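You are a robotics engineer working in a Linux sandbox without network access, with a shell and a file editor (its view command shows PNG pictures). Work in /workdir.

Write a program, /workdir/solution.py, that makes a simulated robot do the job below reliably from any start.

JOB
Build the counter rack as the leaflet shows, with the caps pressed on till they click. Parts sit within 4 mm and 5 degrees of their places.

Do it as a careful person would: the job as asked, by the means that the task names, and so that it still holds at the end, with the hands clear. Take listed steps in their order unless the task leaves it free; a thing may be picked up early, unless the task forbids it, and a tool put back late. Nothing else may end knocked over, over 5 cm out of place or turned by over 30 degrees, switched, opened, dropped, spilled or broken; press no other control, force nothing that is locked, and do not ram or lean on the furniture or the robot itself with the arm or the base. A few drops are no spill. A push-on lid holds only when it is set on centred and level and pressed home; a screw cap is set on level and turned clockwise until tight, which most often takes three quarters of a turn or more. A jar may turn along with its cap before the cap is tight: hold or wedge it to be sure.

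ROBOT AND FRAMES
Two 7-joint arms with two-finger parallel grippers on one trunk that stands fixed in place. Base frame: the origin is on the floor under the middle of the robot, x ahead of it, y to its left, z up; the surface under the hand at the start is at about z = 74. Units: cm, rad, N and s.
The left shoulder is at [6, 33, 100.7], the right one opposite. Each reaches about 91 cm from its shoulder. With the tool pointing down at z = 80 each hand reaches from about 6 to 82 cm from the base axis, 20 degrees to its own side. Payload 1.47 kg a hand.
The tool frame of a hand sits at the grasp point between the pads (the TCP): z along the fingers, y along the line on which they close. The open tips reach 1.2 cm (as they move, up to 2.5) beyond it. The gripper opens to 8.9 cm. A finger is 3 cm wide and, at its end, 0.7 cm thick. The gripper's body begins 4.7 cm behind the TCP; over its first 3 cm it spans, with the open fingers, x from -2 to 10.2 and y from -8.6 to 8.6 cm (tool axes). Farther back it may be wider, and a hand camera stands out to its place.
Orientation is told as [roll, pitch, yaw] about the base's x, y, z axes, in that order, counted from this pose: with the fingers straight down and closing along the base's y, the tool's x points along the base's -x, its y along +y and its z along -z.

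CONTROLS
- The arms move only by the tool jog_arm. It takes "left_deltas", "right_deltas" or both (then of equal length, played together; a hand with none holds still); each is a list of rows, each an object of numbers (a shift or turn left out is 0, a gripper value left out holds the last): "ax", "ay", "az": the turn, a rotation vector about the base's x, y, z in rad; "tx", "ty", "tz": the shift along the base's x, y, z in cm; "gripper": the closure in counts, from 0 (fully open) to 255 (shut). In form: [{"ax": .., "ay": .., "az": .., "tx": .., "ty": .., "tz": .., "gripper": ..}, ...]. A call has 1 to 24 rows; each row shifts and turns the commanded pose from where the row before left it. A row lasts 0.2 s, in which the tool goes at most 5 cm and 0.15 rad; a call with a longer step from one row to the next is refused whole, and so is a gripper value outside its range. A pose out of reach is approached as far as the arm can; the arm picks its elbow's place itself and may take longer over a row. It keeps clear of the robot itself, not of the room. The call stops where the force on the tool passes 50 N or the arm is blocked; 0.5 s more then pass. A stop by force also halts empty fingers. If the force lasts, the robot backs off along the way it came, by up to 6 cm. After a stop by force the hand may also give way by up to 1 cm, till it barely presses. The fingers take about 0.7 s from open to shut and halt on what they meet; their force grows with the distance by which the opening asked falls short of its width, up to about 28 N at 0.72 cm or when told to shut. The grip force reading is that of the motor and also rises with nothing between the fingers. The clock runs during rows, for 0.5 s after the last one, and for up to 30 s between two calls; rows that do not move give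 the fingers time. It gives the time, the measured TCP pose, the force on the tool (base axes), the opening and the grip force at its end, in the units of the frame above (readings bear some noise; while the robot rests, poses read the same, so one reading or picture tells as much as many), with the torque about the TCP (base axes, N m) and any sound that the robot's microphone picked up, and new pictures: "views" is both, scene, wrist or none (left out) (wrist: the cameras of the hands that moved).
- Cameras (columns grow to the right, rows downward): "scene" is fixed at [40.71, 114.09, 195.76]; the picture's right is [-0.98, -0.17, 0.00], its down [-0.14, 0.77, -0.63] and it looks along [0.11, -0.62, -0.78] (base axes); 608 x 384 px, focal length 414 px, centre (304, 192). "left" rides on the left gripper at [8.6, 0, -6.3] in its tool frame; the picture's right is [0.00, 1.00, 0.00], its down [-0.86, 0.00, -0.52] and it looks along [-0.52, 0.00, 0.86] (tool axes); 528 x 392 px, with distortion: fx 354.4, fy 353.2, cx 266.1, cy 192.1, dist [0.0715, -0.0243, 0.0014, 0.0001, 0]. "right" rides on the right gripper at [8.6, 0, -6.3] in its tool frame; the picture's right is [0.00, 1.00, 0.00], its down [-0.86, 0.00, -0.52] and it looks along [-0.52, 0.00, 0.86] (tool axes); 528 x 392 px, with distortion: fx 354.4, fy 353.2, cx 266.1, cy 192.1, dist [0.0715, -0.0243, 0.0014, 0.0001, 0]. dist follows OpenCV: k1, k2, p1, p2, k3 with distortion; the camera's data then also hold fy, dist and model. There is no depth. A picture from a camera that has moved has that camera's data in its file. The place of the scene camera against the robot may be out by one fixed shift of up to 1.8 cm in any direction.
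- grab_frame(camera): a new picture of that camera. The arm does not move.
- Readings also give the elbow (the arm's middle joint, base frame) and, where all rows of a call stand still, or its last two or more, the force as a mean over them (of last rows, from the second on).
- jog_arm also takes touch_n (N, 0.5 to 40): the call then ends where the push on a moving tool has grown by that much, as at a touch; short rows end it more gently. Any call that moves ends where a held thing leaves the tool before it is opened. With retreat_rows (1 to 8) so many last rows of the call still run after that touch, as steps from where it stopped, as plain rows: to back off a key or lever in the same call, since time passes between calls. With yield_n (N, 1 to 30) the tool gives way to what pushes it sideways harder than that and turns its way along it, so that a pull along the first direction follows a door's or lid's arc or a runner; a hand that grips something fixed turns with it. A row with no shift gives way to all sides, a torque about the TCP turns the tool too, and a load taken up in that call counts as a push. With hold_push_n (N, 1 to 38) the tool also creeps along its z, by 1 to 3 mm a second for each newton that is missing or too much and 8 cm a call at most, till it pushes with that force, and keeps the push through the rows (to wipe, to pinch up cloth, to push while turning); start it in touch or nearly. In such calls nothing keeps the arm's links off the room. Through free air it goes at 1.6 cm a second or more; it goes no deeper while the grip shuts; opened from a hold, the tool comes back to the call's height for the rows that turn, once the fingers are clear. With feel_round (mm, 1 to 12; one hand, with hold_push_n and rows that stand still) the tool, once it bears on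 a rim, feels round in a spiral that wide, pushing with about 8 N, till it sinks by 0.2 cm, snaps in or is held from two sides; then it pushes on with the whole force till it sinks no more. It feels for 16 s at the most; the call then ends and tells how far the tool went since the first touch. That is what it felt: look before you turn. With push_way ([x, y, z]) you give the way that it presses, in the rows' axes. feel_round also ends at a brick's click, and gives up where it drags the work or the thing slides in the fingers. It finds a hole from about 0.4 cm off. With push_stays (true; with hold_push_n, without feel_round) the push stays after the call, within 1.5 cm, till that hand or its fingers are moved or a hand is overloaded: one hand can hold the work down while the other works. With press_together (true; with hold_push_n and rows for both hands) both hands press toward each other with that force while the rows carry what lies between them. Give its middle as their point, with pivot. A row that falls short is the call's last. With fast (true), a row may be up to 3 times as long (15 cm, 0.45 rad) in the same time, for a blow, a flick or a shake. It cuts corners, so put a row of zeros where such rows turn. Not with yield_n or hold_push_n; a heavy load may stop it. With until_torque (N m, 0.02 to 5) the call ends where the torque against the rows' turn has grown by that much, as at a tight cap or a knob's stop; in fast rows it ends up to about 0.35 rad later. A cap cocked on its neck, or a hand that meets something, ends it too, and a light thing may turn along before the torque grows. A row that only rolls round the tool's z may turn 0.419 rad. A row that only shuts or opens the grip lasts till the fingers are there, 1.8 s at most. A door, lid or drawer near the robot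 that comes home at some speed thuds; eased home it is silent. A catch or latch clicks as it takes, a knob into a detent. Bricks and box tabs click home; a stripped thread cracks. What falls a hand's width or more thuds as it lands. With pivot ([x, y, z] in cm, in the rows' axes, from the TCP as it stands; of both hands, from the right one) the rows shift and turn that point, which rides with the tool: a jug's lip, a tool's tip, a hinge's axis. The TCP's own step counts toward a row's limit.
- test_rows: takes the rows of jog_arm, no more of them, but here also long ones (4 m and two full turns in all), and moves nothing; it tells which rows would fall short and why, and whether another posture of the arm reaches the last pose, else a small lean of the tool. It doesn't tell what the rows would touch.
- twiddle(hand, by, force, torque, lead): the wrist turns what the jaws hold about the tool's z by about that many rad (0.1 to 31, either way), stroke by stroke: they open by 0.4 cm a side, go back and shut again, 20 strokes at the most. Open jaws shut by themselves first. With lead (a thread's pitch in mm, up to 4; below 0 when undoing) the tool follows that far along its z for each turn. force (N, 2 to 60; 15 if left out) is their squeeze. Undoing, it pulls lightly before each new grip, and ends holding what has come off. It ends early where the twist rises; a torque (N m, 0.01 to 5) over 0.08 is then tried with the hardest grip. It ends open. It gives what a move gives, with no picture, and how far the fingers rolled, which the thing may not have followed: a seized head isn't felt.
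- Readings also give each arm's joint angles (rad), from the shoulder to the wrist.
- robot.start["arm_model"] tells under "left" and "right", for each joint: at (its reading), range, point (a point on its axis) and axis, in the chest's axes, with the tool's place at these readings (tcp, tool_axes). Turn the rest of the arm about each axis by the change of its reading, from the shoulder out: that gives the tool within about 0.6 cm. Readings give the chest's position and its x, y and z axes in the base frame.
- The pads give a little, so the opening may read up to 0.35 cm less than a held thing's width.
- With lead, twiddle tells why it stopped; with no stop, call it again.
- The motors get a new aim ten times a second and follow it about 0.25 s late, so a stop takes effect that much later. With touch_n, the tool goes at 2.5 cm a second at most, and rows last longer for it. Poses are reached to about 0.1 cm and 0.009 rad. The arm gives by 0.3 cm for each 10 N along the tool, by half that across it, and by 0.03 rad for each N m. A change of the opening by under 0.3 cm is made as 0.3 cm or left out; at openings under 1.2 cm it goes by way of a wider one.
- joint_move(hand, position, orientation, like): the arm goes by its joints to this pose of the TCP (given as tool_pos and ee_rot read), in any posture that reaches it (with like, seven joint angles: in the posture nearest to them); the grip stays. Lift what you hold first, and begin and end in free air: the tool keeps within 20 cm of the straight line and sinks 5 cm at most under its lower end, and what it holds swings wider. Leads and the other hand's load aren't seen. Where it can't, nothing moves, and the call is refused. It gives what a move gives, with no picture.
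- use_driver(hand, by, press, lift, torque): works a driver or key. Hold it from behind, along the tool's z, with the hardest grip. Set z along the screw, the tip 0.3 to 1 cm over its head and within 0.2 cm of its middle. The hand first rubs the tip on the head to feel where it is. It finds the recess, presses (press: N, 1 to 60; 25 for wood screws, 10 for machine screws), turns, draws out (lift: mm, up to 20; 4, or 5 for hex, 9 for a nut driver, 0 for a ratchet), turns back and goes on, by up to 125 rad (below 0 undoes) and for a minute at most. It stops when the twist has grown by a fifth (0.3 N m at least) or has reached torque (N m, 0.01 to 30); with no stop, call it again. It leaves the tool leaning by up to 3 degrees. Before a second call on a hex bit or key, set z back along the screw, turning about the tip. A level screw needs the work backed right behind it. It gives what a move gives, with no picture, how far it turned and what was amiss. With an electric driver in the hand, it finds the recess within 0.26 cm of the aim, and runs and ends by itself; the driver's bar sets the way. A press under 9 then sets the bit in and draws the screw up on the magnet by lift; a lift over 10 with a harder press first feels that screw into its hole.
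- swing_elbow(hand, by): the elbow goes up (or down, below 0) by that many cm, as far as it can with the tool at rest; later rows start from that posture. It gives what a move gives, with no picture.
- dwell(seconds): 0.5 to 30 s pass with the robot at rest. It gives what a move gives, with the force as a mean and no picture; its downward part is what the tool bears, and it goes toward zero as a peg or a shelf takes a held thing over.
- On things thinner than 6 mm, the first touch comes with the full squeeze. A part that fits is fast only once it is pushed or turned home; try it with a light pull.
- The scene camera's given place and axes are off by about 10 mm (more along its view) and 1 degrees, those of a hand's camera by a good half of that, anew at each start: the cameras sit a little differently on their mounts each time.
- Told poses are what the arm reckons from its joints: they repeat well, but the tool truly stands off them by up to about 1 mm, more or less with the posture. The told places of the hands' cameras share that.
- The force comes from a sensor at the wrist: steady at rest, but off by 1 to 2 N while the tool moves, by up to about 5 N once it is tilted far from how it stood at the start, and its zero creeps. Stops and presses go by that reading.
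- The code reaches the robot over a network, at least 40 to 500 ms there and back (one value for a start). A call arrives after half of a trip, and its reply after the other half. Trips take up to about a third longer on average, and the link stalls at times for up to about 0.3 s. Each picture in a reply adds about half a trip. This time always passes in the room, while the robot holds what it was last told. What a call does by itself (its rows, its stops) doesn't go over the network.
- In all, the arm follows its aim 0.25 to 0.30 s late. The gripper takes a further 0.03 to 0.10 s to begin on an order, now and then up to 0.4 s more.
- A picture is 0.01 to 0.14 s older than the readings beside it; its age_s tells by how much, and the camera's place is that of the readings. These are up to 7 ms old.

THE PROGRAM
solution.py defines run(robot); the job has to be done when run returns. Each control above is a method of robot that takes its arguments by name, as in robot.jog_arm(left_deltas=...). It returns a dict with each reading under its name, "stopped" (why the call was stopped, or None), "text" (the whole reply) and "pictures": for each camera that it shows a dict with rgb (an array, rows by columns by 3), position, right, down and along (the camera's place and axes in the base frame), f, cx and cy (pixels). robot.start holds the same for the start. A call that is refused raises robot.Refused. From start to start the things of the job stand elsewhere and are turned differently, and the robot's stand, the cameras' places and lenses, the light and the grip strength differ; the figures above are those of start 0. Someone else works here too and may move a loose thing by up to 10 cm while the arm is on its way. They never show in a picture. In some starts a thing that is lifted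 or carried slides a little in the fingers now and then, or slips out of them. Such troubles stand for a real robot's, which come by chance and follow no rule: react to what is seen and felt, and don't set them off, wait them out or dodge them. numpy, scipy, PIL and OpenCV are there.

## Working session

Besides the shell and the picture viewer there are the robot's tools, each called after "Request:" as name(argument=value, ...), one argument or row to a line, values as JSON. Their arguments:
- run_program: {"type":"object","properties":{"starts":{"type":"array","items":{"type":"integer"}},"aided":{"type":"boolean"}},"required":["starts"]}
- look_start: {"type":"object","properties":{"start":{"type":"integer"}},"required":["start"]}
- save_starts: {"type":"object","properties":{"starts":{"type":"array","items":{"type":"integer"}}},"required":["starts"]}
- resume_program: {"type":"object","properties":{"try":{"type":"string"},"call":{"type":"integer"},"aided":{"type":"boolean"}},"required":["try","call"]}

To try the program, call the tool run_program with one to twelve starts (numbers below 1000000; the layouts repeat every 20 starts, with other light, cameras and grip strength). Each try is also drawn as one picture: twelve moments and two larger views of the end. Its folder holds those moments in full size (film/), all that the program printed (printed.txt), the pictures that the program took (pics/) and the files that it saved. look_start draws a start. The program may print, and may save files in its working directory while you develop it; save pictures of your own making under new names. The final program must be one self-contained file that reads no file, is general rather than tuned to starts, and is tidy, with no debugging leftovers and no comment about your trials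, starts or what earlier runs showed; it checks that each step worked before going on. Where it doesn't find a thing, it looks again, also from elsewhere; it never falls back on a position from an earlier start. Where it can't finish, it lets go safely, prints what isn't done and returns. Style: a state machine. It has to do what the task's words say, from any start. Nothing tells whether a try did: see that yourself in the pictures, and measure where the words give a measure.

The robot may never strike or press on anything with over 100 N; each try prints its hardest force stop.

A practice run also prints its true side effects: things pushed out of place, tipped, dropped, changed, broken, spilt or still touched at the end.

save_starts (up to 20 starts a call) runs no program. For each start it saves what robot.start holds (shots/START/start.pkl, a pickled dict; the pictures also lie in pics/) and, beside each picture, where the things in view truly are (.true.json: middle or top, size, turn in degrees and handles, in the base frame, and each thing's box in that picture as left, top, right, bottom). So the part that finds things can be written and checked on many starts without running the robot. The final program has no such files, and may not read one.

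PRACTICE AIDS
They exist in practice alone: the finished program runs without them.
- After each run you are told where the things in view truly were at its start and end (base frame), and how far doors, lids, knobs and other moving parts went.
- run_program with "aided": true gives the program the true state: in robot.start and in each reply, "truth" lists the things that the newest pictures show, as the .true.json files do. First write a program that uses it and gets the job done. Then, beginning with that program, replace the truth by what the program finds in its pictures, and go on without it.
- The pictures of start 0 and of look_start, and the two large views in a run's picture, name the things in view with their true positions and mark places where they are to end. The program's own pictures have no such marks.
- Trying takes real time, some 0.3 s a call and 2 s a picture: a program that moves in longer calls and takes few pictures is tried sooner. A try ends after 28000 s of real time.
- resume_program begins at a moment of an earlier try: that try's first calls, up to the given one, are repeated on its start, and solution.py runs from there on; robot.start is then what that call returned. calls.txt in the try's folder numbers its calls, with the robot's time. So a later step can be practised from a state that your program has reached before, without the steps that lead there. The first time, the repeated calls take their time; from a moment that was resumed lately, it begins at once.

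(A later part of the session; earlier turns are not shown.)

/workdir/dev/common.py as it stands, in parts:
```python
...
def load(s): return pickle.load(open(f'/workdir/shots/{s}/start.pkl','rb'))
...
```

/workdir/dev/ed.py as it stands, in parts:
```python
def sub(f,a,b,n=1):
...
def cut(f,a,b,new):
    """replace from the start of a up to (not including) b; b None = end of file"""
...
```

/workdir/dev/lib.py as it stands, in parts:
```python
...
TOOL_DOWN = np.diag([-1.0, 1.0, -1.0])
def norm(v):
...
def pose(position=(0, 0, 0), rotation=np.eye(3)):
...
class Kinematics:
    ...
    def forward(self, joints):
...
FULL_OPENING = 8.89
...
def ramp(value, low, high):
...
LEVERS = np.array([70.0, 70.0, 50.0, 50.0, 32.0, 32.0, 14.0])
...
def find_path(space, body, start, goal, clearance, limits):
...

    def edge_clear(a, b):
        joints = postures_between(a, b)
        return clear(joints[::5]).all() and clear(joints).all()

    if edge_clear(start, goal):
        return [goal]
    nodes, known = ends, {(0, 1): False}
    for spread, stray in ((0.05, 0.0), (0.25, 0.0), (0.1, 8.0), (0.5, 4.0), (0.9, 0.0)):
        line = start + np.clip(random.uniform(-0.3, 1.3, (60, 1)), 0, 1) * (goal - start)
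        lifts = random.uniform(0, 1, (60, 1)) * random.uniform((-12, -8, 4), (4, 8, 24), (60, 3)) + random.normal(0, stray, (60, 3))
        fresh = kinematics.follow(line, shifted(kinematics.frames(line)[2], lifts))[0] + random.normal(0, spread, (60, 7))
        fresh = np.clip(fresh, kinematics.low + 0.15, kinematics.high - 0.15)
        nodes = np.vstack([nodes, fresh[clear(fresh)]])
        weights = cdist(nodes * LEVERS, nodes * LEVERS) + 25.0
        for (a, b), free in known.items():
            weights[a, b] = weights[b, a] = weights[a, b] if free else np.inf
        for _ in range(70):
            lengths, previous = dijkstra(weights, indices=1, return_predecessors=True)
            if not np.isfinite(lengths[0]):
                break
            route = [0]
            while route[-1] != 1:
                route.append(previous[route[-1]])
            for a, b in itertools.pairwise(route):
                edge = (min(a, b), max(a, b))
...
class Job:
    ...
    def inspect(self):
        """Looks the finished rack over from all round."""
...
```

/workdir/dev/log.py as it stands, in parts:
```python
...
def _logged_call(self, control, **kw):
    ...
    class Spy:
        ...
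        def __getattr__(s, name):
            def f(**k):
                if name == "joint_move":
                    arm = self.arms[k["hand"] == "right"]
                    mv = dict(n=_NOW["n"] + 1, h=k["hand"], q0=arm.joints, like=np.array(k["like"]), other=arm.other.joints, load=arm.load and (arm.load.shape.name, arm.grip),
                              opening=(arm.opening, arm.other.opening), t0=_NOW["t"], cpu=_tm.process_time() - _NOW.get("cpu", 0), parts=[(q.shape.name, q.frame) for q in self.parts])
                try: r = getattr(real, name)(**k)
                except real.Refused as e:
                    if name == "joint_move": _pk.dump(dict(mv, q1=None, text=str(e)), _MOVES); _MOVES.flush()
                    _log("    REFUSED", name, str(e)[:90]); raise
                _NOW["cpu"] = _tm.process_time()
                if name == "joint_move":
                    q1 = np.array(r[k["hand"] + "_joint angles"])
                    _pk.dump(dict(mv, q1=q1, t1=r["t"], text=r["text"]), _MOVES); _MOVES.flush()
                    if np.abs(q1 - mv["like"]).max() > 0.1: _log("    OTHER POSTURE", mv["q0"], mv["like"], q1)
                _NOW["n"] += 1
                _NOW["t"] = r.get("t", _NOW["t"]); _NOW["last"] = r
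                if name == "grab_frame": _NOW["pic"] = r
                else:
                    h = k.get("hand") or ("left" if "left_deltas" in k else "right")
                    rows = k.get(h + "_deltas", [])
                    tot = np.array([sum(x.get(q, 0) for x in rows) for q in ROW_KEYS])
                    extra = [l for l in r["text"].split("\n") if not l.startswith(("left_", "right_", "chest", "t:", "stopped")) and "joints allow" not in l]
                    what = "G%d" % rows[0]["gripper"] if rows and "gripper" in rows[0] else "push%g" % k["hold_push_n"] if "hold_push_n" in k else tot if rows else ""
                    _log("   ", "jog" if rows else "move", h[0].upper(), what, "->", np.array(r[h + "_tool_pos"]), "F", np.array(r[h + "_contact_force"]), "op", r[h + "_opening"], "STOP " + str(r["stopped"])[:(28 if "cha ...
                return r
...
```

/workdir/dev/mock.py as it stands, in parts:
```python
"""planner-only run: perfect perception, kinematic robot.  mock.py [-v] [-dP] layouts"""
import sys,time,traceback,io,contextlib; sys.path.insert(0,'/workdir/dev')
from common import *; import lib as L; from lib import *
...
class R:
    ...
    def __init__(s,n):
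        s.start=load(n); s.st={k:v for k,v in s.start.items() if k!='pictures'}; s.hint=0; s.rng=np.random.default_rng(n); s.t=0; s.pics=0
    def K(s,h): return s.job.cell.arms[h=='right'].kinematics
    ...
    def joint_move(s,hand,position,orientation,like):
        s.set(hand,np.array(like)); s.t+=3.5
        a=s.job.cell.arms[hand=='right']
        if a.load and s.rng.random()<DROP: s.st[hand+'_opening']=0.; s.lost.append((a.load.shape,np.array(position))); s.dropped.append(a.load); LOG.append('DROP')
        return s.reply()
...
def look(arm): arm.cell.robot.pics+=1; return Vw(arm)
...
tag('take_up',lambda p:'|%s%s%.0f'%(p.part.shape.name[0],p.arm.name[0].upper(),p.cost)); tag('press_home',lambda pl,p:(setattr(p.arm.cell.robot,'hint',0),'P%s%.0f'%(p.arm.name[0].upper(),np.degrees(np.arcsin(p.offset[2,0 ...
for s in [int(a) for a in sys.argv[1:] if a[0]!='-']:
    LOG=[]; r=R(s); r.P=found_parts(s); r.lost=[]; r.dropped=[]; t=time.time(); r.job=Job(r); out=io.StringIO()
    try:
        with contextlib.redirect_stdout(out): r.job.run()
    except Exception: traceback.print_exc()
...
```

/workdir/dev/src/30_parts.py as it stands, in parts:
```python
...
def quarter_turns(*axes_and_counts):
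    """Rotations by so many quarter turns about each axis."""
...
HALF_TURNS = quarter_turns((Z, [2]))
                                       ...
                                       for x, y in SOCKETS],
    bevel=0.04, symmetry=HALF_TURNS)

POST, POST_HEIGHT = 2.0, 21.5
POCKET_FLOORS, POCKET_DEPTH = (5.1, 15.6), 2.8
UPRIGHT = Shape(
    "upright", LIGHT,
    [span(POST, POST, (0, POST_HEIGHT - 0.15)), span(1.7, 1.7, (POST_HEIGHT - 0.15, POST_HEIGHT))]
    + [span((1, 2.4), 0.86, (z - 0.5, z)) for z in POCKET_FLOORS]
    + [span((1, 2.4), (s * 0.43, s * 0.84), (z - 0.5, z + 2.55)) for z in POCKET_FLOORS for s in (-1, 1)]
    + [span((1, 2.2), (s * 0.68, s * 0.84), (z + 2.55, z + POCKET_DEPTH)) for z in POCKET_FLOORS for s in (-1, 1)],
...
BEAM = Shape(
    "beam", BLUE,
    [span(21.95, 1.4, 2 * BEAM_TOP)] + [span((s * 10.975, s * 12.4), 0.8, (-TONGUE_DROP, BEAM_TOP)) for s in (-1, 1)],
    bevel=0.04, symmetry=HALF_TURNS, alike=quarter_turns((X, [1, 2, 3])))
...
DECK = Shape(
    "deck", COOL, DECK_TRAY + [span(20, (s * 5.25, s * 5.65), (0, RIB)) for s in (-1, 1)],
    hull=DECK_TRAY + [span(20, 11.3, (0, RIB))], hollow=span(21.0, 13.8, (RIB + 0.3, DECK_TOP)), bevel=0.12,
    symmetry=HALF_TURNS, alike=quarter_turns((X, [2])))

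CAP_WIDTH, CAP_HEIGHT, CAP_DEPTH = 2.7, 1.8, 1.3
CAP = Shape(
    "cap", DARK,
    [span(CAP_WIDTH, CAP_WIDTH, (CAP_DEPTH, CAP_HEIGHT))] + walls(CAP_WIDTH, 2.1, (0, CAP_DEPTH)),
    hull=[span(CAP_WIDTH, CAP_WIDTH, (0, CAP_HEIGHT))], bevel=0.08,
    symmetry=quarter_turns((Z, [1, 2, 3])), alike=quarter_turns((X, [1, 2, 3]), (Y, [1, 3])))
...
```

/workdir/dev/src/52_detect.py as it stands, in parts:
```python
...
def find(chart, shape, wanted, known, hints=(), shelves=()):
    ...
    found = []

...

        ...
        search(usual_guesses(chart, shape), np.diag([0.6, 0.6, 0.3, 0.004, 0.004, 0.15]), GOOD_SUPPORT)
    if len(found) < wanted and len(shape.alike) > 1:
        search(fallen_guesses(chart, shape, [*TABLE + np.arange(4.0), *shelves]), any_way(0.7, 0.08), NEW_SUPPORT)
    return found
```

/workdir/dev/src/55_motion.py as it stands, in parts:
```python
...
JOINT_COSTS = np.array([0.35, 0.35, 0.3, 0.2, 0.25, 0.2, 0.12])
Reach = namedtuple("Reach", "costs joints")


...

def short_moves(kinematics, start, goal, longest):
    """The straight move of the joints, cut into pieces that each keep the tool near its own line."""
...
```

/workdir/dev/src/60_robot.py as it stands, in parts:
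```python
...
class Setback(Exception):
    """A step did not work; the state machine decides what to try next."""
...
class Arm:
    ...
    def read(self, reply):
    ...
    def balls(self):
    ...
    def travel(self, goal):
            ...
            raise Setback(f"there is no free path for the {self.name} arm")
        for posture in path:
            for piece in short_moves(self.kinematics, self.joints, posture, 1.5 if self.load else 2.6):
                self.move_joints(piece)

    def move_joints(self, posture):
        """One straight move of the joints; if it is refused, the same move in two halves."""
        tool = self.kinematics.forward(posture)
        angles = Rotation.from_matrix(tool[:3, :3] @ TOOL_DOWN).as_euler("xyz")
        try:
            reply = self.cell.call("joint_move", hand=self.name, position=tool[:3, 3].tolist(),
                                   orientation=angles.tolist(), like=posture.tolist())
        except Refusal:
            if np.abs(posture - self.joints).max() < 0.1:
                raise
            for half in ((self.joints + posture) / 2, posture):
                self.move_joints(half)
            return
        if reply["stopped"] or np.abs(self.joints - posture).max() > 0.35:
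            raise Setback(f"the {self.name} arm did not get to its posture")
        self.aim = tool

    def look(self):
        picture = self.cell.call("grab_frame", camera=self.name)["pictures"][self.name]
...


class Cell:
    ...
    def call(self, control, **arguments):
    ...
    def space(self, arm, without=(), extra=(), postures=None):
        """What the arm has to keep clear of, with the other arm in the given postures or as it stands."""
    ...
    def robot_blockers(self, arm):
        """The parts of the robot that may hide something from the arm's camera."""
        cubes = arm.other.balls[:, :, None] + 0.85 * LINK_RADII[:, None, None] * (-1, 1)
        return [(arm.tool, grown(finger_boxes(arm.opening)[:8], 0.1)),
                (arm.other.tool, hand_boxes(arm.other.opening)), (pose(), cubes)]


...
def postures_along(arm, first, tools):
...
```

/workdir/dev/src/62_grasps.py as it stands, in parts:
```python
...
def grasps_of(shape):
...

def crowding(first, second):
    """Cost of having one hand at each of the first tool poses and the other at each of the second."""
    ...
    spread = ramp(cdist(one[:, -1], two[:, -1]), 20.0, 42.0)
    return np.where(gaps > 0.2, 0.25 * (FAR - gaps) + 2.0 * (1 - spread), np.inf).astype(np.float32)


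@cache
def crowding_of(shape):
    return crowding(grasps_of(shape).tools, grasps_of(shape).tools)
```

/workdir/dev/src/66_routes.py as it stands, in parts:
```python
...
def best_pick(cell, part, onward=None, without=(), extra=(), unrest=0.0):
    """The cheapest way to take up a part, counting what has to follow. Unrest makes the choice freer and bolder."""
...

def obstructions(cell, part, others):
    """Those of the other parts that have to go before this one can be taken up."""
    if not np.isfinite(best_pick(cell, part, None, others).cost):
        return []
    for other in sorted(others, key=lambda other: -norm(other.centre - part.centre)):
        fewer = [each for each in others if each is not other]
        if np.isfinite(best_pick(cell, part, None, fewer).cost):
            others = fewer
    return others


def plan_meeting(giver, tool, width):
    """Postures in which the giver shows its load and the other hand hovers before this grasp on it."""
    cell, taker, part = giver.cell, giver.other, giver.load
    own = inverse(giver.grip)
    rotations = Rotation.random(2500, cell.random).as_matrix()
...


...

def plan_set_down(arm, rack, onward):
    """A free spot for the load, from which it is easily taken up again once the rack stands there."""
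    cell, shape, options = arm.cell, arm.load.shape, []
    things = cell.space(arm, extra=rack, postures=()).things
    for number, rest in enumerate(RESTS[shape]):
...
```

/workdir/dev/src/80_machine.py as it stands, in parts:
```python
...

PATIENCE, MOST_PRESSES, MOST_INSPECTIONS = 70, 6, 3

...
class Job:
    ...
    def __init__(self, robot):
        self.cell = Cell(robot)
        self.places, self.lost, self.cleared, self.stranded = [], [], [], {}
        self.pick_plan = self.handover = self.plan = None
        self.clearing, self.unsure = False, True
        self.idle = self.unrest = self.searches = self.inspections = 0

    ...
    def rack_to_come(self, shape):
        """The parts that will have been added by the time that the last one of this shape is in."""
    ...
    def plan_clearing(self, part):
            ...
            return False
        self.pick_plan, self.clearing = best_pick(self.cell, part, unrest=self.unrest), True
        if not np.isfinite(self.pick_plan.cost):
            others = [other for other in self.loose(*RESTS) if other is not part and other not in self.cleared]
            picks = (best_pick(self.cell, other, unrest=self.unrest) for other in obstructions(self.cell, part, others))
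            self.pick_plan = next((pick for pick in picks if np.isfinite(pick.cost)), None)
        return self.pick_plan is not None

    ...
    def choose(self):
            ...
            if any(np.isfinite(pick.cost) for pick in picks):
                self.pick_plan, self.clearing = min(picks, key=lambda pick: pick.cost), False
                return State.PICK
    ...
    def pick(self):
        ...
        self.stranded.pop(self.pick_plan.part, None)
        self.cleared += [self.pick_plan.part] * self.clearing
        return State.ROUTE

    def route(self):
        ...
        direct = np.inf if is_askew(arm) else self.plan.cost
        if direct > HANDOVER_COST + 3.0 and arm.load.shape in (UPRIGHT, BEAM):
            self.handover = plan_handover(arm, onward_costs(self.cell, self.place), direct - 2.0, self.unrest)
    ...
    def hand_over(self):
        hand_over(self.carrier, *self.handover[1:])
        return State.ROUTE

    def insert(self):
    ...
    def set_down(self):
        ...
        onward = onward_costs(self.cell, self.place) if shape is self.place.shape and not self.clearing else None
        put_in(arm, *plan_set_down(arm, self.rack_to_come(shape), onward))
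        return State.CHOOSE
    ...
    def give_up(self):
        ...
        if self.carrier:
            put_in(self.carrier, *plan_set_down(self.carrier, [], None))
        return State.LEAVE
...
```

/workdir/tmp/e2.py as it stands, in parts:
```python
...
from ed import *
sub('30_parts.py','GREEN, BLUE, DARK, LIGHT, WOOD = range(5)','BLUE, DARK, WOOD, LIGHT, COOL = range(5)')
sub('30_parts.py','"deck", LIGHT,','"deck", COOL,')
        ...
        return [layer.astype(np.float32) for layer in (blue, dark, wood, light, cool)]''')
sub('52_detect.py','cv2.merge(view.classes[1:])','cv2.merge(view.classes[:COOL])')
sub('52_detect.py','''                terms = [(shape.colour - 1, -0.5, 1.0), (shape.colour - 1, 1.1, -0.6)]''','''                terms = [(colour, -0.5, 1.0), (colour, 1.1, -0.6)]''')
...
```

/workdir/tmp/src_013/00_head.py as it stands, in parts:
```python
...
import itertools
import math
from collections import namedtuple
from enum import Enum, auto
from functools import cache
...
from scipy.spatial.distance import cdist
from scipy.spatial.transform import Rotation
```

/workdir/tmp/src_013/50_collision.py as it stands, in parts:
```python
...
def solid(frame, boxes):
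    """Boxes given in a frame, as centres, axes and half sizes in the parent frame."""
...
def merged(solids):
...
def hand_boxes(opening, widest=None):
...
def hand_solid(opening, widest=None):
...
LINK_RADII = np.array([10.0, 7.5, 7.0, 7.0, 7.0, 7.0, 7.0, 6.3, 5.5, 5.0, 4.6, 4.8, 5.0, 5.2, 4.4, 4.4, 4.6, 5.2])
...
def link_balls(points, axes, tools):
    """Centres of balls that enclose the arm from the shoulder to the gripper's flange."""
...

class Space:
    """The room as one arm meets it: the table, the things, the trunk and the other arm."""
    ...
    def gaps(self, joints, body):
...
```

```bash
cd /workdir && cp -r dev/src tmp/src_014 && cat dev/ed.py && cat > tmp/e1.py <<'E'
import sys; sys.path.insert(0,'/workdir/dev')
from ed import *
# deck: never taken to be upside down
sub('30_parts.py','''    symmetry=HALF_TURNS, alike=quarter_turns((X, [2])))

CAP_WIDTH''','''    symmetry=HALF_TURNS)

CAP_WIDTH''')
sub('52_detect.py','len(shape.alike) > 1:','shape in (UPRIGHT, BEAM, DECK, CAP):')
# joint moves
sub('55_motion.py','''Reach = namedtuple("Reach", "costs joints")
''','''EASY_LOW, EASY_HIGH = np.array([(-2.85, -1.8, -2.85, 0.7, -2.85, -0.8, -2.85), (2.85, 1.85, 2.85, 2.7, 2.85, 1.9, 2.85)])
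CREEP = 0.25
Reach = namedtuple("Reach", "costs joints")
''')
src=open('/workdir/dev/src/55_motion.py').read()
src=src[:src.index('def short_moves')]+'''def is_easy(space, body, postures):
    """Whether the postures are well within the arm's ranges and well clear of what is in the space."""
    tools = space.kinematics.frames(postures)[2]
    return (((postures > EASY_LOW) & (postures < EASY_HIGH)).all() and space.gaps(postures, body).min() > 2.5
            and tools[:, 0, 3].max() < 80 and tools[:, 2, 3].max() < 135 and tools[:, 2, 2].max() < 0.3)


def short_moves(space, body, start, goal, longest):
    """The straight move of the joints, cut into pieces that each keep the tool near its own line.

    Where the going is not easy, the arm might take a way of its own over a long piece, so it creeps.
    """
    postures, length = np.linspace(start, goal, 15), np.abs(goal - start).max()
    places = space.kinematics.frames(postures)[2][:, :3, 3]
    astray = norm(places - np.linspace(places[0], places[-1], 15)).max()
    sink = min(places[0, 2], places[-1, 2]) - places[:, 2].min()
    if length < CREEP or length < longest and astray < 12 and sink < 3 and is_easy(space, body, postures):
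        return [goal]
    middle = (start + goal) / 2
    return short_moves(space, body, start, middle, longest) + short_moves(space, body, middle, goal, longest)
'''
open('/workdir/dev/src/55_motion.py','w').write(src)
cut('60_robot.py','        for posture in path:\n','    def look(self)','''        for posture in path:
            try:
                self.move_straight(posture, 1.5 if self.load else 2.6)
            except Refusal:
                self.move_straight(posture, CREEP)

    def move_straight(self, goal, longest):
        """A straight move of the joints, in pieces no longer than given."""
        robot_alone = self.cell.space(self, without=self.cell.parts)
        for posture in short_moves(robot_alone, hand_solid(self.opening), self.joints, goal, longest):
            tool = self.kinematics.forward(posture)
            angles = Rotation.from_matrix(tool[:3, :3] @ TOOL_DOWN).as_euler("xyz")
            reply = self.cell.call("joint_move", hand=self.name, position=tool[:3, 3].tolist(),
                                   orientation=angles.tolist(), like=posture.tolist())
            if reply["stopped"] or np.abs(self.joints - posture).max() > 0.35:
                raise Setback(f"the {self.name} arm did not get to its posture")
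            self.aim = tool

''')
sub('00_head.py','import math\n','import math\nimport warnings\n')
sub('00_head.py','import Rotation\n','import Rotation\n\nwarnings.filterwarnings("ignore", "Gimbal lock")\n')
# handovers
sub('62_grasps.py','def crowding(first, second):','def crowding(first, second, least_gap=0.2):')
sub('62_grasps.py','np.where(gaps > 0.2, 0.25','np.where(gaps > least_gap, 0.25')
sub('62_grasps.py','''def crowding_of(shape):
    return crowding(grasps_of(shape).tools, grasps_of(shape).tools)''','''def crowding_of(shape):
    """Crowding for all pairs of grasps, with room to spare for a part that will not sit just as planned."""
    return crowding(grasps_of(shape).tools, grasps_of(shape).tools, 0.7)''')
sub('80_machine.py','PATIENCE, MOST_PRESSES, MOST_INSPECTIONS = 70, 6, 3','PATIENCE, MOST_HANDOVERS, MOST_PRESSES, MOST_INSPECTIONS = 70, 4, 6, 3')
sub('80_machine.py','self.idle = self.unrest = self.searches = self.inspections = 0','self.idle = self.unrest = self.handovers = self.searches = self.inspections = 0')
sub('80_machine.py','''        self.cleared += [self.pick_plan.part] * self.clearing
''','''        self.cleared += [self.pick_plan.part] * self.clearing
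        self.handovers = 0
''')
sub('80_machine.py','and arm.load.shape in (UPRIGHT, BEAM):','and arm.load.shape in (UPRIGHT, BEAM) and self.handovers < MOST_HANDOVERS:')
sub('80_machine.py','''        hand_over(self.carrier, *self.handover[1:])
''','''        self.handovers += 1
        hand_over(self.carrier, *self.handover[1:])
''')
# room for the pick that a clearing is for
cut('66_routes.py','def obstructions(','def plan_meeting','''def obstructions(cell, part, others):
    """Those of the other parts that have to go before this one can be taken up, and the room that this will need."""
    pick = best_pick(cell, part, None, others)
    if not np.isfinite(pick.cost):
        return [], []
    for other in sorted(others, key=lambda other: -norm(other.centre - part.centre)):
        fewer = [each for each in others if each is not other]
        if np.isfinite((without_it := best_pick(cell, part, None, fewer)).cost):
            others, pick = fewer, without_it
    frames = pick.arm.kinematics.frames(np.array(postures_along(pick.arm, pick.joints, [part.frame @ pick.tool])))
    return others, [solid(tool, hand_boxes(FULL_OPENING)) for tool in frames[2]] + [
        solid(pose(), link_cubes(balls, 1.1)) for balls in link_balls(*frames)]


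''')
sub('50_collision.py','''class Space:''','''def link_cubes(balls, scale):
    return balls[:, :, None] + scale * LINK_RADII[:, None, None] * (-1, 1)


class Space:''')
sub('60_robot.py','''        cubes = arm.other.balls[:, :, None] + 0.85 * LINK_RADII[:, None, None] * (-1, 1)
''','')
sub('60_robot.py','(pose(), cubes)]','(pose(), link_cubes(arm.other.balls, 0.85))]')
sub('66_routes.py','''def plan_set_down(arm, rack, onward):
    """A free spot for the load, from which it is easily taken up again once the rack stands there."""''','''def plan_set_down(arm, rack=(), onward=None, reserved=()):
    """A free spot for the load, outside the reserved room, from which it is easily taken up again once the rack stands."""''')
sub('66_routes.py','things = cell.space(arm, extra=rack, postures=()).things','things = merged([cell.space(arm, extra=rack, postures=()).things, *reserved])')
sub('80_machine.py','self.places, self.lost, self.cleared, self.stranded = [], [], [], {}','self.places, self.lost, self.cleared, self.reserved, self.stranded = [], [], [], [], {}')
sub('80_machine.py','''            picks = (best_pick(self.cell, other, unrest=self.unrest) for other in obstructions(self.cell, part, others))
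''','''            in_the_way, self.reserved = obstructions(self.cell, part, others)
            picks = (best_pick(self.cell, other, unrest=self.unrest) for other in in_the_way)
''')
sub('80_machine.py','''        self.pick_plan, self.clearing = best_pick(self.cell, part, unrest=self.unrest), True
''','''        self.pick_plan, self.clearing, self.reserved = best_pick(self.cell, part, unrest=self.unrest), True, []
''')
sub('80_machine.py','''self.pick_plan, self.clearing = min(picks, key=lambda pick: pick.cost), False''','''self.pick_plan, self.clearing, self.reserved = min(picks, key=lambda pick: pick.cost), False, []''')
sub('80_machine.py','plan_set_down(arm, self.rack_to_come(shape), onward))','plan_set_down(arm, self.rack_to_come(shape), onward, self.reserved))')
sub('80_machine.py','plan_set_down(self.carrier, [], None))','plan_set_down(self.carrier))')
E
python3 tmp/e1.py && python3 dev/build.py && sed -i 's/> 0.1: _log("    OTHER POSTURE"/> 0.25: _log("    OTHER POSTURE"/' dev/log.py && sed -i 's/s.set(hand,np.array(like)); s.t+=3.5/s.t+=1.2+1.08*np.abs(np.array(like)-s.st[hand+"_joint angles"]).max(); s.moves+=1; s.set(hand,np.array(like))/; s/s.t=0; s.pics=0/s.t=0; s.pics=0; s.moves=0/; s/pics %d'"'"'%(time.time()-t,r.t,r.pics)/pics %d moves %d'"'"'%(time.time()-t,r.t,r.pics,r.moves)/' dev/mock.py && export OMP_NUM_THREADS=1 OPENBLAS_NUM_THREADS=1 && (python3 dev/mock.py 3 1 2 > tmp/ma.txt 2>&1 & python3 dev/mock.py 0 4 6 > tmp/mb.txt 2>&1; wait) ; cat tmp/ma.txt tmp/mb.txt; grep -c "move [LR]" runs/014*/log.txt
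```

```text
def sub(f,a,b,n=1):
    p='/workdir/dev/src/'+f if not f.startswith('/') else f; s=open(p).read(); assert a in s,(f,a); open(p,'w').write(s.replace(a,b,n))
def cut(f,a,b,new):
    """replace from the start of a up to (not including) b; b None = end of file"""
    p='/workdir/dev/src/'+f; s=open(p).read(); i=s.index(a); j=len(s) if b is None else s.index(b,i+1); open(p,'w').write(s[:i]+new+s[j:])
3 cpu 97s robot 1164s pics 135 moves 375 |uL27S|cL29S|uL3|uL3i1|uR4i1|uL3i2|uL9Hi2|bR13Hi5^1.2|bR3i2|dR4i2|bR10Hi2|bR4i1|dL8i2|cL4i2 PL25 |cR3i3 PR25 |cL3i2 PL0 |cR4i2 PR0  ['PICK: there is no free path for the left arm', 'The rack is built.'] []
1 cpu 92s robot 1064s pics 126 moves 339 |cL32S|uL2i1|uL6i1|uL3i1|uL9Hi1|bL13Hi6^1.2|bR4i1|dR3i1|bR4i2|bR2i1|dL5i1|cL3i2 PL25 |cR3i3 PR-25 |cL3i2 PL0 |cL3i2 PR0  ['The rack is built.'] []
2 cpu 80s robot 1083s pics 123 moves 357 |cL29S|uL3i1|uL4i2|uL3i1|uL8Hi2|bL6i3|bR3i2|dR4i2|bR5i3|bR2i1|dL5i1|cL3i2 PL25 |cL4i3 PR25 |cL3i2 PL0 |cL4i2 PR0  ['The rack is built.'] []
0 cpu 63s robot 1025s pics 126 moves 304 |uL3i1|uL2i2|uL6i2|uL10Hi1|bR12Hi6^1.2|bR4i1|dR4i2|bR9Hi2|bR3i1|dL5i1|cL4i3 PL25 |cR4i3 PR25 |cL3i2 PL0 |cL4i3 PR0  ['The rack is built.'] []
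4 cpu 72s robot 960s pics 120 moves 294 |cR28S|uL3i1|uR3i1|uR2i1|uL4i2|bR6i3|bR4i1|dR3i1|bR4i2|bR3i1|dL9i1|cL3i2 PL-25 |cR4i3 PR25 |cR3i2 PR0 |cR4i2 PR0  ['The rack is built.'] []
6 cpu 88s robot 1069s pics 129 moves 321 |uL3i1|uL9Hi1|uL4i2|uL8Hi2|bR13Hi5^1.2|bR6i1|dR5i2|bR13Hi2|bR2i1|dL5i1|cL3i2 PL25 |cR3i2 PR25 |cL3i2 PL0 |cL3i2 PR0  ['The rack is built.'] []
runs/014_start21/log.txt:239
runs/014_start23/log.txt:594
runs/014_start27/log.txt:325
runs/014_start34/log.txt:281
```

```bash
cd /workdir && export OMP_NUM_THREADS=1 OPENBLAS_NUM_THREADS=1 && sed 's/^for s in \[int(a)/ofp=L.find_path\ndef fp(space,body,start,goal,cl,lim):\n    t=time.time(); r=ofp(space,body,start,goal,cl,lim)\n    if r is None: print("nopath",cl,start,goal,space.gaps(np.array([start,goal]),body),space.kinematics.frames(np.array([start,goal]))[2][:,:3,3].ravel(),"%.1fs"%(time.time()-t))\n    return r\nL.find_path=fp\nfor s in [int(a)/; s/with contextlib.redirect_stdout(out): r.job.run()/r.job.run()/' dev/mock.py > dev/mock2.py && python3 dev/mock2.py 3 | head -30
```

```text
nopath 2.8 [ 0.91  0.33  0.3   1.93 -1.07  1.06 -1.11] [ 0.14  0.98  0.27  1.39 -0.    0.03 -0.32] [2.92 4.  ] [ 39.67 -12.92  91.56  80.71   5.95  82.48] 0.5s
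nopath 1.2 [ 0.91  0.33  0.3   1.93 -1.07  1.06 -1.11] [ 0.14  0.98  0.27  1.39 -0.    0.03 -0.32] [2.92 4.  ] [ 39.67 -12.92  91.56  80.71   5.95  82.48] 0.8s
nopath 2.8 [ 0.76  0.44  0.24  2.44  0.   -0.51 -0.14] [-0.09 -0.26 -0.65  2.54  0.68  1.13  0.95] [3.51 2.95] [ 35.74 -14.86  82.18  38.74  43.98  91.86] 0.5s
nopath 1.2 [ 0.76  0.44  0.24  2.44  0.   -0.51 -0.14] [-0.09 -0.26 -0.65  2.54  0.68  1.13  0.95] [3.51 2.95] [ 35.74 -14.86  82.18  38.74  43.98  91.86] 0.7s
nopath 2.8 [ 0.76  0.44  0.24  2.44  0.   -0.51 -0.14] [-0.09 -0.26 -0.65  2.54  0.68  1.13  0.95] [3.51 2.95] [ 35.74 -14.86  82.18  38.74  43.98  91.86] 0.8s
nopath 1.2 [ 0.76  0.44  0.24  2.44  0.   -0.51 -0.14] [-0.09 -0.26 -0.65  2.54  0.68  1.13  0.95] [3.51 2.95] [ 35.74 -14.86  82.18  38.74  43.98  91.86] 0.9s
PICK: there is no free path for the left arm
The far left upright is in.
The far right upright is in.
nopath 2.8 [ 1.14  0.76  0.01  1.78 -1.92  1.33  1.56] [ 0.54  0.32 -1.53  2.43  1.08  1.66  0.46] [3.41 4.  ] [ 51.09 -16.43  87.77  38.07  45.25  90.  ] 0.9s
The near left upright is in.
The near right upright is in.
The lower far beam is in.
The lower near beam is in.
nopath 2.8 [ 0.19  0.72  1.06  2.19 -2.04  1.79  2.43] [-0.58  1.3   1.11  0.92  0.16  1.38 -1.69] [4.   2.67] [47.66 -4.35 90.93 72.95 19.93 94.15] 0.9s
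nopath 1.2 [ 0.19  0.72  1.06  2.19 -2.04  1.79  2.43] [-0.58  1.3   1.11  0.92  0.16  1.38 -1.69] [4.   2.67] [47.66 -4.35 90.93 72.95 19.93 94.15] 0.7s
nopath 2.8 [ 0.19  0.72  1.06  2.19 -2.04  1.79  2.43] [-0.46  1.19  0.57  1.04  0.85  1.45 -2.06] [4.   3.32] [47.66 -4.35 90.93 71.88 20.2  88.96] 0.8s
nopath 1.2 [ 0.19  0.72  1.06  2.19 -2.04  1.79  2.43] [-0.46  1.19  0.57  1.04  0.85  1.45 -2.06] [4.   3.32] [47.66 -4.35 90.93 71.88 20.2  88.96] 0.7s
nopath 2.8 [ 0.19  0.72  1.06  2.19 -2.04  1.79  2.43] [-0.6   0.79  1.05  1.2   0.1   1.23 -1.31] [4. 4.] [ 47.66  -4.35  90.93  69.91  16.53 107.17] 0.7s
nopath 2.8 [-0.6   0.79  1.05  1.2   0.1   1.23 -1.31] [ 0.67  1.18  0.98  1.15 -1.99  2.01  1.19] [4.   3.91] [ 69.91  16.53 107.17  53.25 -15.06  91.5 ] 0.8s
nopath 1.2 [-0.6   0.79  1.05  1.2   0.1   1.23 -1.31] [ 0.67  1.18  0.98  1.15 -1.99  2.01  1.19] [4.   3.91] [ 69.91  16.53 107.17  53.25 -15.06  91.5 ] 0.7s
nopath 2.8 [-0.6   0.79  1.05  1.2   0.1   1.23 -1.31] [ 0.49  1.24  1.1   1.41 -2.17  2.12  2.19] [4. 4.] [ 69.91  16.53 107.17  53.37 -11.11  88.71] 0.7s
nopath 1.2 [-0.6   0.79  1.05  1.2   0.1   1.23 -1.31] [ 0.49  1.24  1.1   1.41 -2.17  2.12  2.19] [4. 4.] [ 69.91  16.53 107.17  53.37 -11.11  88.71] 0.7s
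nopath 2.8 [-0.6   0.79  1.05  1.2   0.1   1.23 -1.31] [ 0.63  1.26  0.99  1.26 -2.13  2.12  2.19] [4. 4.] [ 69.91  16.53 107.17  52.89 -12.52  88.22] 0.8s
nopath 1.2 [-0.6   0.79  1.05  1.2   0.1   1.23 -1.31] [ 0.63  1.26  0.99  1.26 -2.13  2.12  2.19] [4. 4.] [ 69.91  16.53 107.17  52.89 -12.52  88.22] 0.7s
nopath 2.8 [-0.66  0.82  0.99  1.25  0.21  1.16 -0.69] [-0.1   0.44  1.04  2.34 -2.12  1.24  2.43] [4. 4.] [ 71.93  20.38 103.78  51.49  -0.13  90.17] 0.7s
The lower deck is in.
The upper far beam is in.
The upper near beam is in.
The upper deck is in.
```

```bash
cd /workdir && export OMP_NUM_THREADS=1 OPENBLAS_NUM_THREADS=1 && mkdir -p tmp/np && sed 's/^for s in \[int(a)/ofp=L.find_path\ndef fp(*a):\n    r=ofp(*a)\n    if r is None: pickle.dump(a,open("tmp\/np\/%d_%d.pkl"%(s,int(time.time()*10)%100000),"wb"))\n    return r\nL.find_path=fp\nfor s in [int(a)/' dev/mock.py > dev/mock2.py && (python3 dev/mock2.py 3 5 7 8 9 10 > tmp/ma.txt 2>&1 & python3 dev/mock2.py 11 12 13 14 15 16 > tmp/mb.txt 2>&1; wait) ; cat tmp/ma.txt tmp/mb.txt | cut -c1-330; ls tmp/np | wc -l
```

```text
3 cpu 97s robot 1164s pics 135 moves 375 |uL27S|cL29S|uL3|uL3i1|uR4i1|uL3i2|uL9Hi2|bR13Hi5^1.2|bR3i2|dR4i2|bR10Hi2|bR4i1|dL8i2|cL4i2 PL25 |cR3i3 PR25 |cL3i2 PL0 |cR4i2 PR0  ['PICK: there is no free path for the left arm', 'The rack is built.'] []
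5 cpu 72s robot 1017s pics 123 moves 328 |uL3i2|uL5i2|uL3i1|uL8Hi1|bR13Hi6^1.2|bR2i2|dR4i2|bR6i2|bR3i1|dL5i1|cL3i2 PL25 |cR4i3 PR25 |cL3i2 PL0 |cR3i2 PR0  ['The rack is built.'] []
7 cpu 77s robot 963s pics 120 moves 290 |cR29S|uL5i2|uR4i1|uL4i1|uL6i1|bR6i4|bR4i1|dR3i1|bR4i2|bR5i1|dR5i2|cR3i3 PR25 |cR3i2 PR25 |cR3i2 PR0 |cR4i2 PR0  ['The rack is built.'] []
8 cpu 67s robot 962s pics 120 moves 275 |cL30S|uL4i2|uL5i1|uL3i1|uL3i1|bR6i3|bR3i1|dR4i1|bR4i2|bR3i1|dR5i2|cL4i2 PL25 |cR3i2 PR25 |cR3i2 PL0 |cR3i2 PR0  ['The rack is built.'] []
9 cpu 62s robot 921s pics 117 moves 279 |uL3i1|uL2i2|uL2i1|uL4i2|bL8i3|bR5i1|dR4i2|bL5i2|bR3i1|dL7i2|cL3i3 PL25 |cL4i3 PL25 |cL4i2 PL0 |cL4i2 PL0  ['The rack is built.'] []
10 cpu 67s robot 996s pics 123 moves 305 |uL3i1|uL3i1|uL2i1|uL8Hi2|bR13Hi6^1.2|bR2i1|dR4i2|bR4i2|bR3i1|dL8i3|cL3i2 PL25 |cR4i2 PR25 |cL3i2 PL0 |cL4i3 PR0  ['The rack is built.'] []
11 cpu 69s robot 1026s pics 120 moves 343 |uL3i1|uR2i1|uL2i1|uL8Hi1|bL5i3|bR4i1|dR3i1|bR5i4|bR2i1|dL6i2|cL3i2 PL25 |cR4i3 PR25 |cL3i2 PL0 |cL3i2 PR0  ['The rack is built.'] []
12 cpu 56s robot 948s pics 123 moves 270 |uL4i1|uL3i2|uL4i1|uL4i1|bR14Hi6^1.2|bR6i3|dR6i3|bR10Hi2|bR5i2|dL6i1|cL3i2 PL25 |cR4i3 PR25 |cL3i2 PL0 |cL3i2 PL-25  ['The rack is built.'] []
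13 cpu 90s robot 952s pics 117 moves 310 |uL3i1|uL6i5|uL3i1|uL3i1|bR5i3|bR3i1|dR3i1|bR3i1|bR2i1|dL6i2|cL4i2 PL-25 |cR4i2 PR25 |cR3i2 PL0 |cR3i2 PR0  ['The rack is built.'] []
14 cpu 66s robot 1058s pics 123 moves 353 |uL3i1|uR5i2|uL2i1|uL9Hi2|bR14Hi5^1.2|bR3i1|dR4i2|bR5i3|bR4i1|dL5i1|cL3i2 PL25 |cR3i2 PR25 |cL3i2 PL0 |cR3i2 PR0  ['The rack is built.'] []
15 cpu 81s robot 1117s pics 132 moves 368 |uL3i1|uL6i3|uL8HHi2|uL10Hi1|bR12Hi5^1.2|bR3i2|dR4i1|bR6i3|bR2i1|dL5i1|cL3i2 PL25 |cR3i2 PR25 |cL3i2 PL0 |cL4i3 PR0  ['HAND_OVER: there is no free path for the right arm', 'The rack is built.'] []
16 cpu 78s robot 1079s pics 126 moves 337 |cR29S|uL2i1|uL2i1|uL3i2|uL9Hi2|bL13Hi5^1.2|bR4i1|dR4i2|bR5i2|bR4i1|dL5i1|cL3i2 PL-25 |cR4i2 PR-25 |cR3i3 PL0 |cL3i2 PR0  ['The rack is built.'] []
147
```

```bash
cd /workdir && export OMP_NUM_THREADS=1 OPENBLAS_NUM_THREADS=1 && cat > tmp/fp.py <<'E'
import sys,glob,time,inspect; sys.path.insert(0,'/workdir/dev')
from common import *; import lib as L; from lib import *
np.set_printoptions(precision=2,suppress=True,linewidth=200)
C=[pickle.load(open(f,'rb')) for f in sorted(glob.glob('tmp/np/*.pkl'))]
src=inspect.getsource(find_path)
def variant(*subs):
    s=src
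    for a,b in subs: assert a in s,a; s=s.replace(a,b)
    d=dict(vars(L)); exec(s,d); return d['find_path']
R0='((0.05, 0.0), (0.25, 0.0), (0.1, 8.0), (0.5, 4.0), (0.9, 0.0))'
V={'base':variant(),
 'high':variant(('(4, 8, 24)','(4, 8, 44)'),('lifts))[0]','lifts), 4)[0]')),
 'high2':variant(('random.uniform(0, 1, (60, 1)) * random.uniform((-12, -8, 4), (4, 8, 24), (60, 3))','random.uniform(0, 1, (60, 1)) ** 0.5 * random.uniform((-16, -10, 4), (4, 10, 40), (60, 3))'),('lifts))[0]','lifts), 4)[0]')),
 'tries':variant(('range(70)','range(200)')),
 'edge':variant(('cdist(nodes * LEVERS, nodes * LEVERS) + 25.0','cdist(nodes * LEVERS, nodes * LEVERS) ** 1.3 + 60.0')),
 'room':variant(('weights = cdist(nodes * LEVERS, nodes * LEVERS) + 25.0','heights = kinematics.frames(nodes)[2][:, 2, 3]\n        weights = cdist(nodes * LEVERS, nodes * LEVERS) * (1 + 2 * ramp((heights[:, None] + heights) / 2, 115, 90) * (spread > 0.05)) + 25.0')),
}
for k in sys.argv[1:]:
    t=time.time(); r=[V[k](*c) for c in C]
    print(k,[(cl,sum(x is not None for x,c in zip(r,C) if c[4]==cl),sum(c[4]==cl for c in C)) for cl in (2.8,1.2)],'%.1fs'%((time.time()-t)/len(C)),flush=True)
E
(python3 tmp/fp.py high tries room > tmp/ma.txt 2>&1 & python3 tmp/fp.py high2 edge > tmp/mb.txt 2>&1; wait); cat tmp/ma.txt tmp/mb.txt
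```

```text
high [(2.8, 23, 92), (1.2, 16, 55)] 0.8s
tries [(2.8, 73, 92), (1.2, 40, 55)] 1.2s
room [(2.8, 20, 92), (1.2, 15, 55)] 0.7s
high2 [(2.8, 47, 92), (1.2, 27, 55)] 0.7s
edge [(2.8, 26, 92), (1.2, 18, 55)] 0.8s
```

```bash
cd /workdir && export OMP_NUM_THREADS=1 OPENBLAS_NUM_THREADS=1 && python3 - <<'E'
s=open('tmp/fp.py').read()
s=s.replace(" 'tries':",""" 'both':variant(('range(70)','range(200)'),('random.uniform(0, 1, (60, 1)) * random.uniform((-12, -8, 4), (4, 8, 24), (60, 3))','random.uniform(0, 1, (60, 1)) ** 0.5 * random.uniform((-16, -10, 4), (4, 10, 40), (60, 3))'),('lifts))[0]','lifts), 4)[0]')),
 'both2':variant(('range(70)','range(250)'),('random.uniform(0, 1, (60, 1)) * random.uniform((-12, -8, 4), (4, 8, 24), (60, 3))','random.uniform((-16, -10, 0), (4, 10, 34), (60, 3))'),('lifts))[0]','lifts), 4)[0]')),
 'tries':""")
open('tmp/fp.py','w').write(s)
E
(python3 tmp/fp.py both > tmp/ma.txt 2>&1 & python3 tmp/fp.py both2 > tmp/mb.txt 2>&1; wait); cat tmp/ma.txt tmp/mb.txt
```

```text
both [(2.8, 85, 92), (1.2, 50, 55)] 0.7s
both2 [(2.8, 86, 92), (1.2, 53, 55)] 0.5s
```

```bash
cd /workdir && python3 - <<'E'
import sys; sys.path.insert(0,'/workdir/dev')
from ed import *
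sub('55_motion.py','range(70)','range(250)')
sub('55_motion.py','random.uniform(0, 1, (60, 1)) * random.uniform((-12, -8, 4), (4, 8, 24), (60, 3))','random.uniform((-16, -10, 0), (4, 10, 34), (60, 3))')
sub('55_motion.py','lifts))[0]','lifts), 4)[0]')
E
export OMP_NUM_THREADS=1 OPENBLAS_NUM_THREADS=1; python3 dev/build.py && (python3 dev/mock.py 3 17 > tmp/ma.txt 2>&1 & python3 dev/mock.py 18 19 > tmp/mb.txt 2>&1; wait) ; cat tmp/ma.txt tmp/mb.txt | cut -c1-330; cat dev/cap_time.py; python3 dev/build.py dev/log.py dev/cap_time.py
```

```text
3 cpu 70s robot 1218s pics 132 moves 398 |uL27S|cL29S|uL3i2|uR4i2|uL3i2|uL8Hi2|bR13Hi5^1.2|bR3i2|dR4i2|bR10Hi3|bR3i1|dL8i2|cL4i2 PL25 |cR5i3 PR25 |cL4i2 PL0 |cL4i2 PR0  ['The rack is built.'] []
17 cpu 61s robot 1209s pics 129 moves 397 |cR29S|uL3i2|uL6i5|uL4i1|uL7Hi1|bR12Hi6^1.2|bR3i1|dR4i2|bR10Hi3|bR6i1|dL9i1|cL3i3 PL25 |cR5i3 PR25 |cR4i2 PL0 |cR4i2 PR0  ['The rack is built.'] []
18 cpu 66s robot 1195s pics 126 moves 428 |bR30S|uL3i2|uL3i2|uL3i1|uL9Hi2|bL12Hi5^1.2|bL2i1|dL4i2|bR5i3|bR2i1|dR3i1|cL4i2 PL25 |cR5i3 PR25 |cR4i2 PL0 |cL6i2 PR0  ['The rack is built.'] []
19 cpu 54s robot 1021s pics 120 moves 335 |cL28S|uL2i2|uL3i2|uL3i1|uL3i2|bL6i3|bR3i2|dR5i1|bR5i2|bR8i4^1.2|dL5i1|cL3i2 PL25 |cR4i2 PR25 |cL3i2 PL0 |cR3i2 PR0  ['The rack is built.'] []
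_LIMIT = 2300
_cc = Cell.call
def _capped(self, control, **kw):
    if _NOW["t"] > _LIMIT: raise RuntimeError("time cap")
    return _cc(self, control, **kw)
Cell.call = _capped
```

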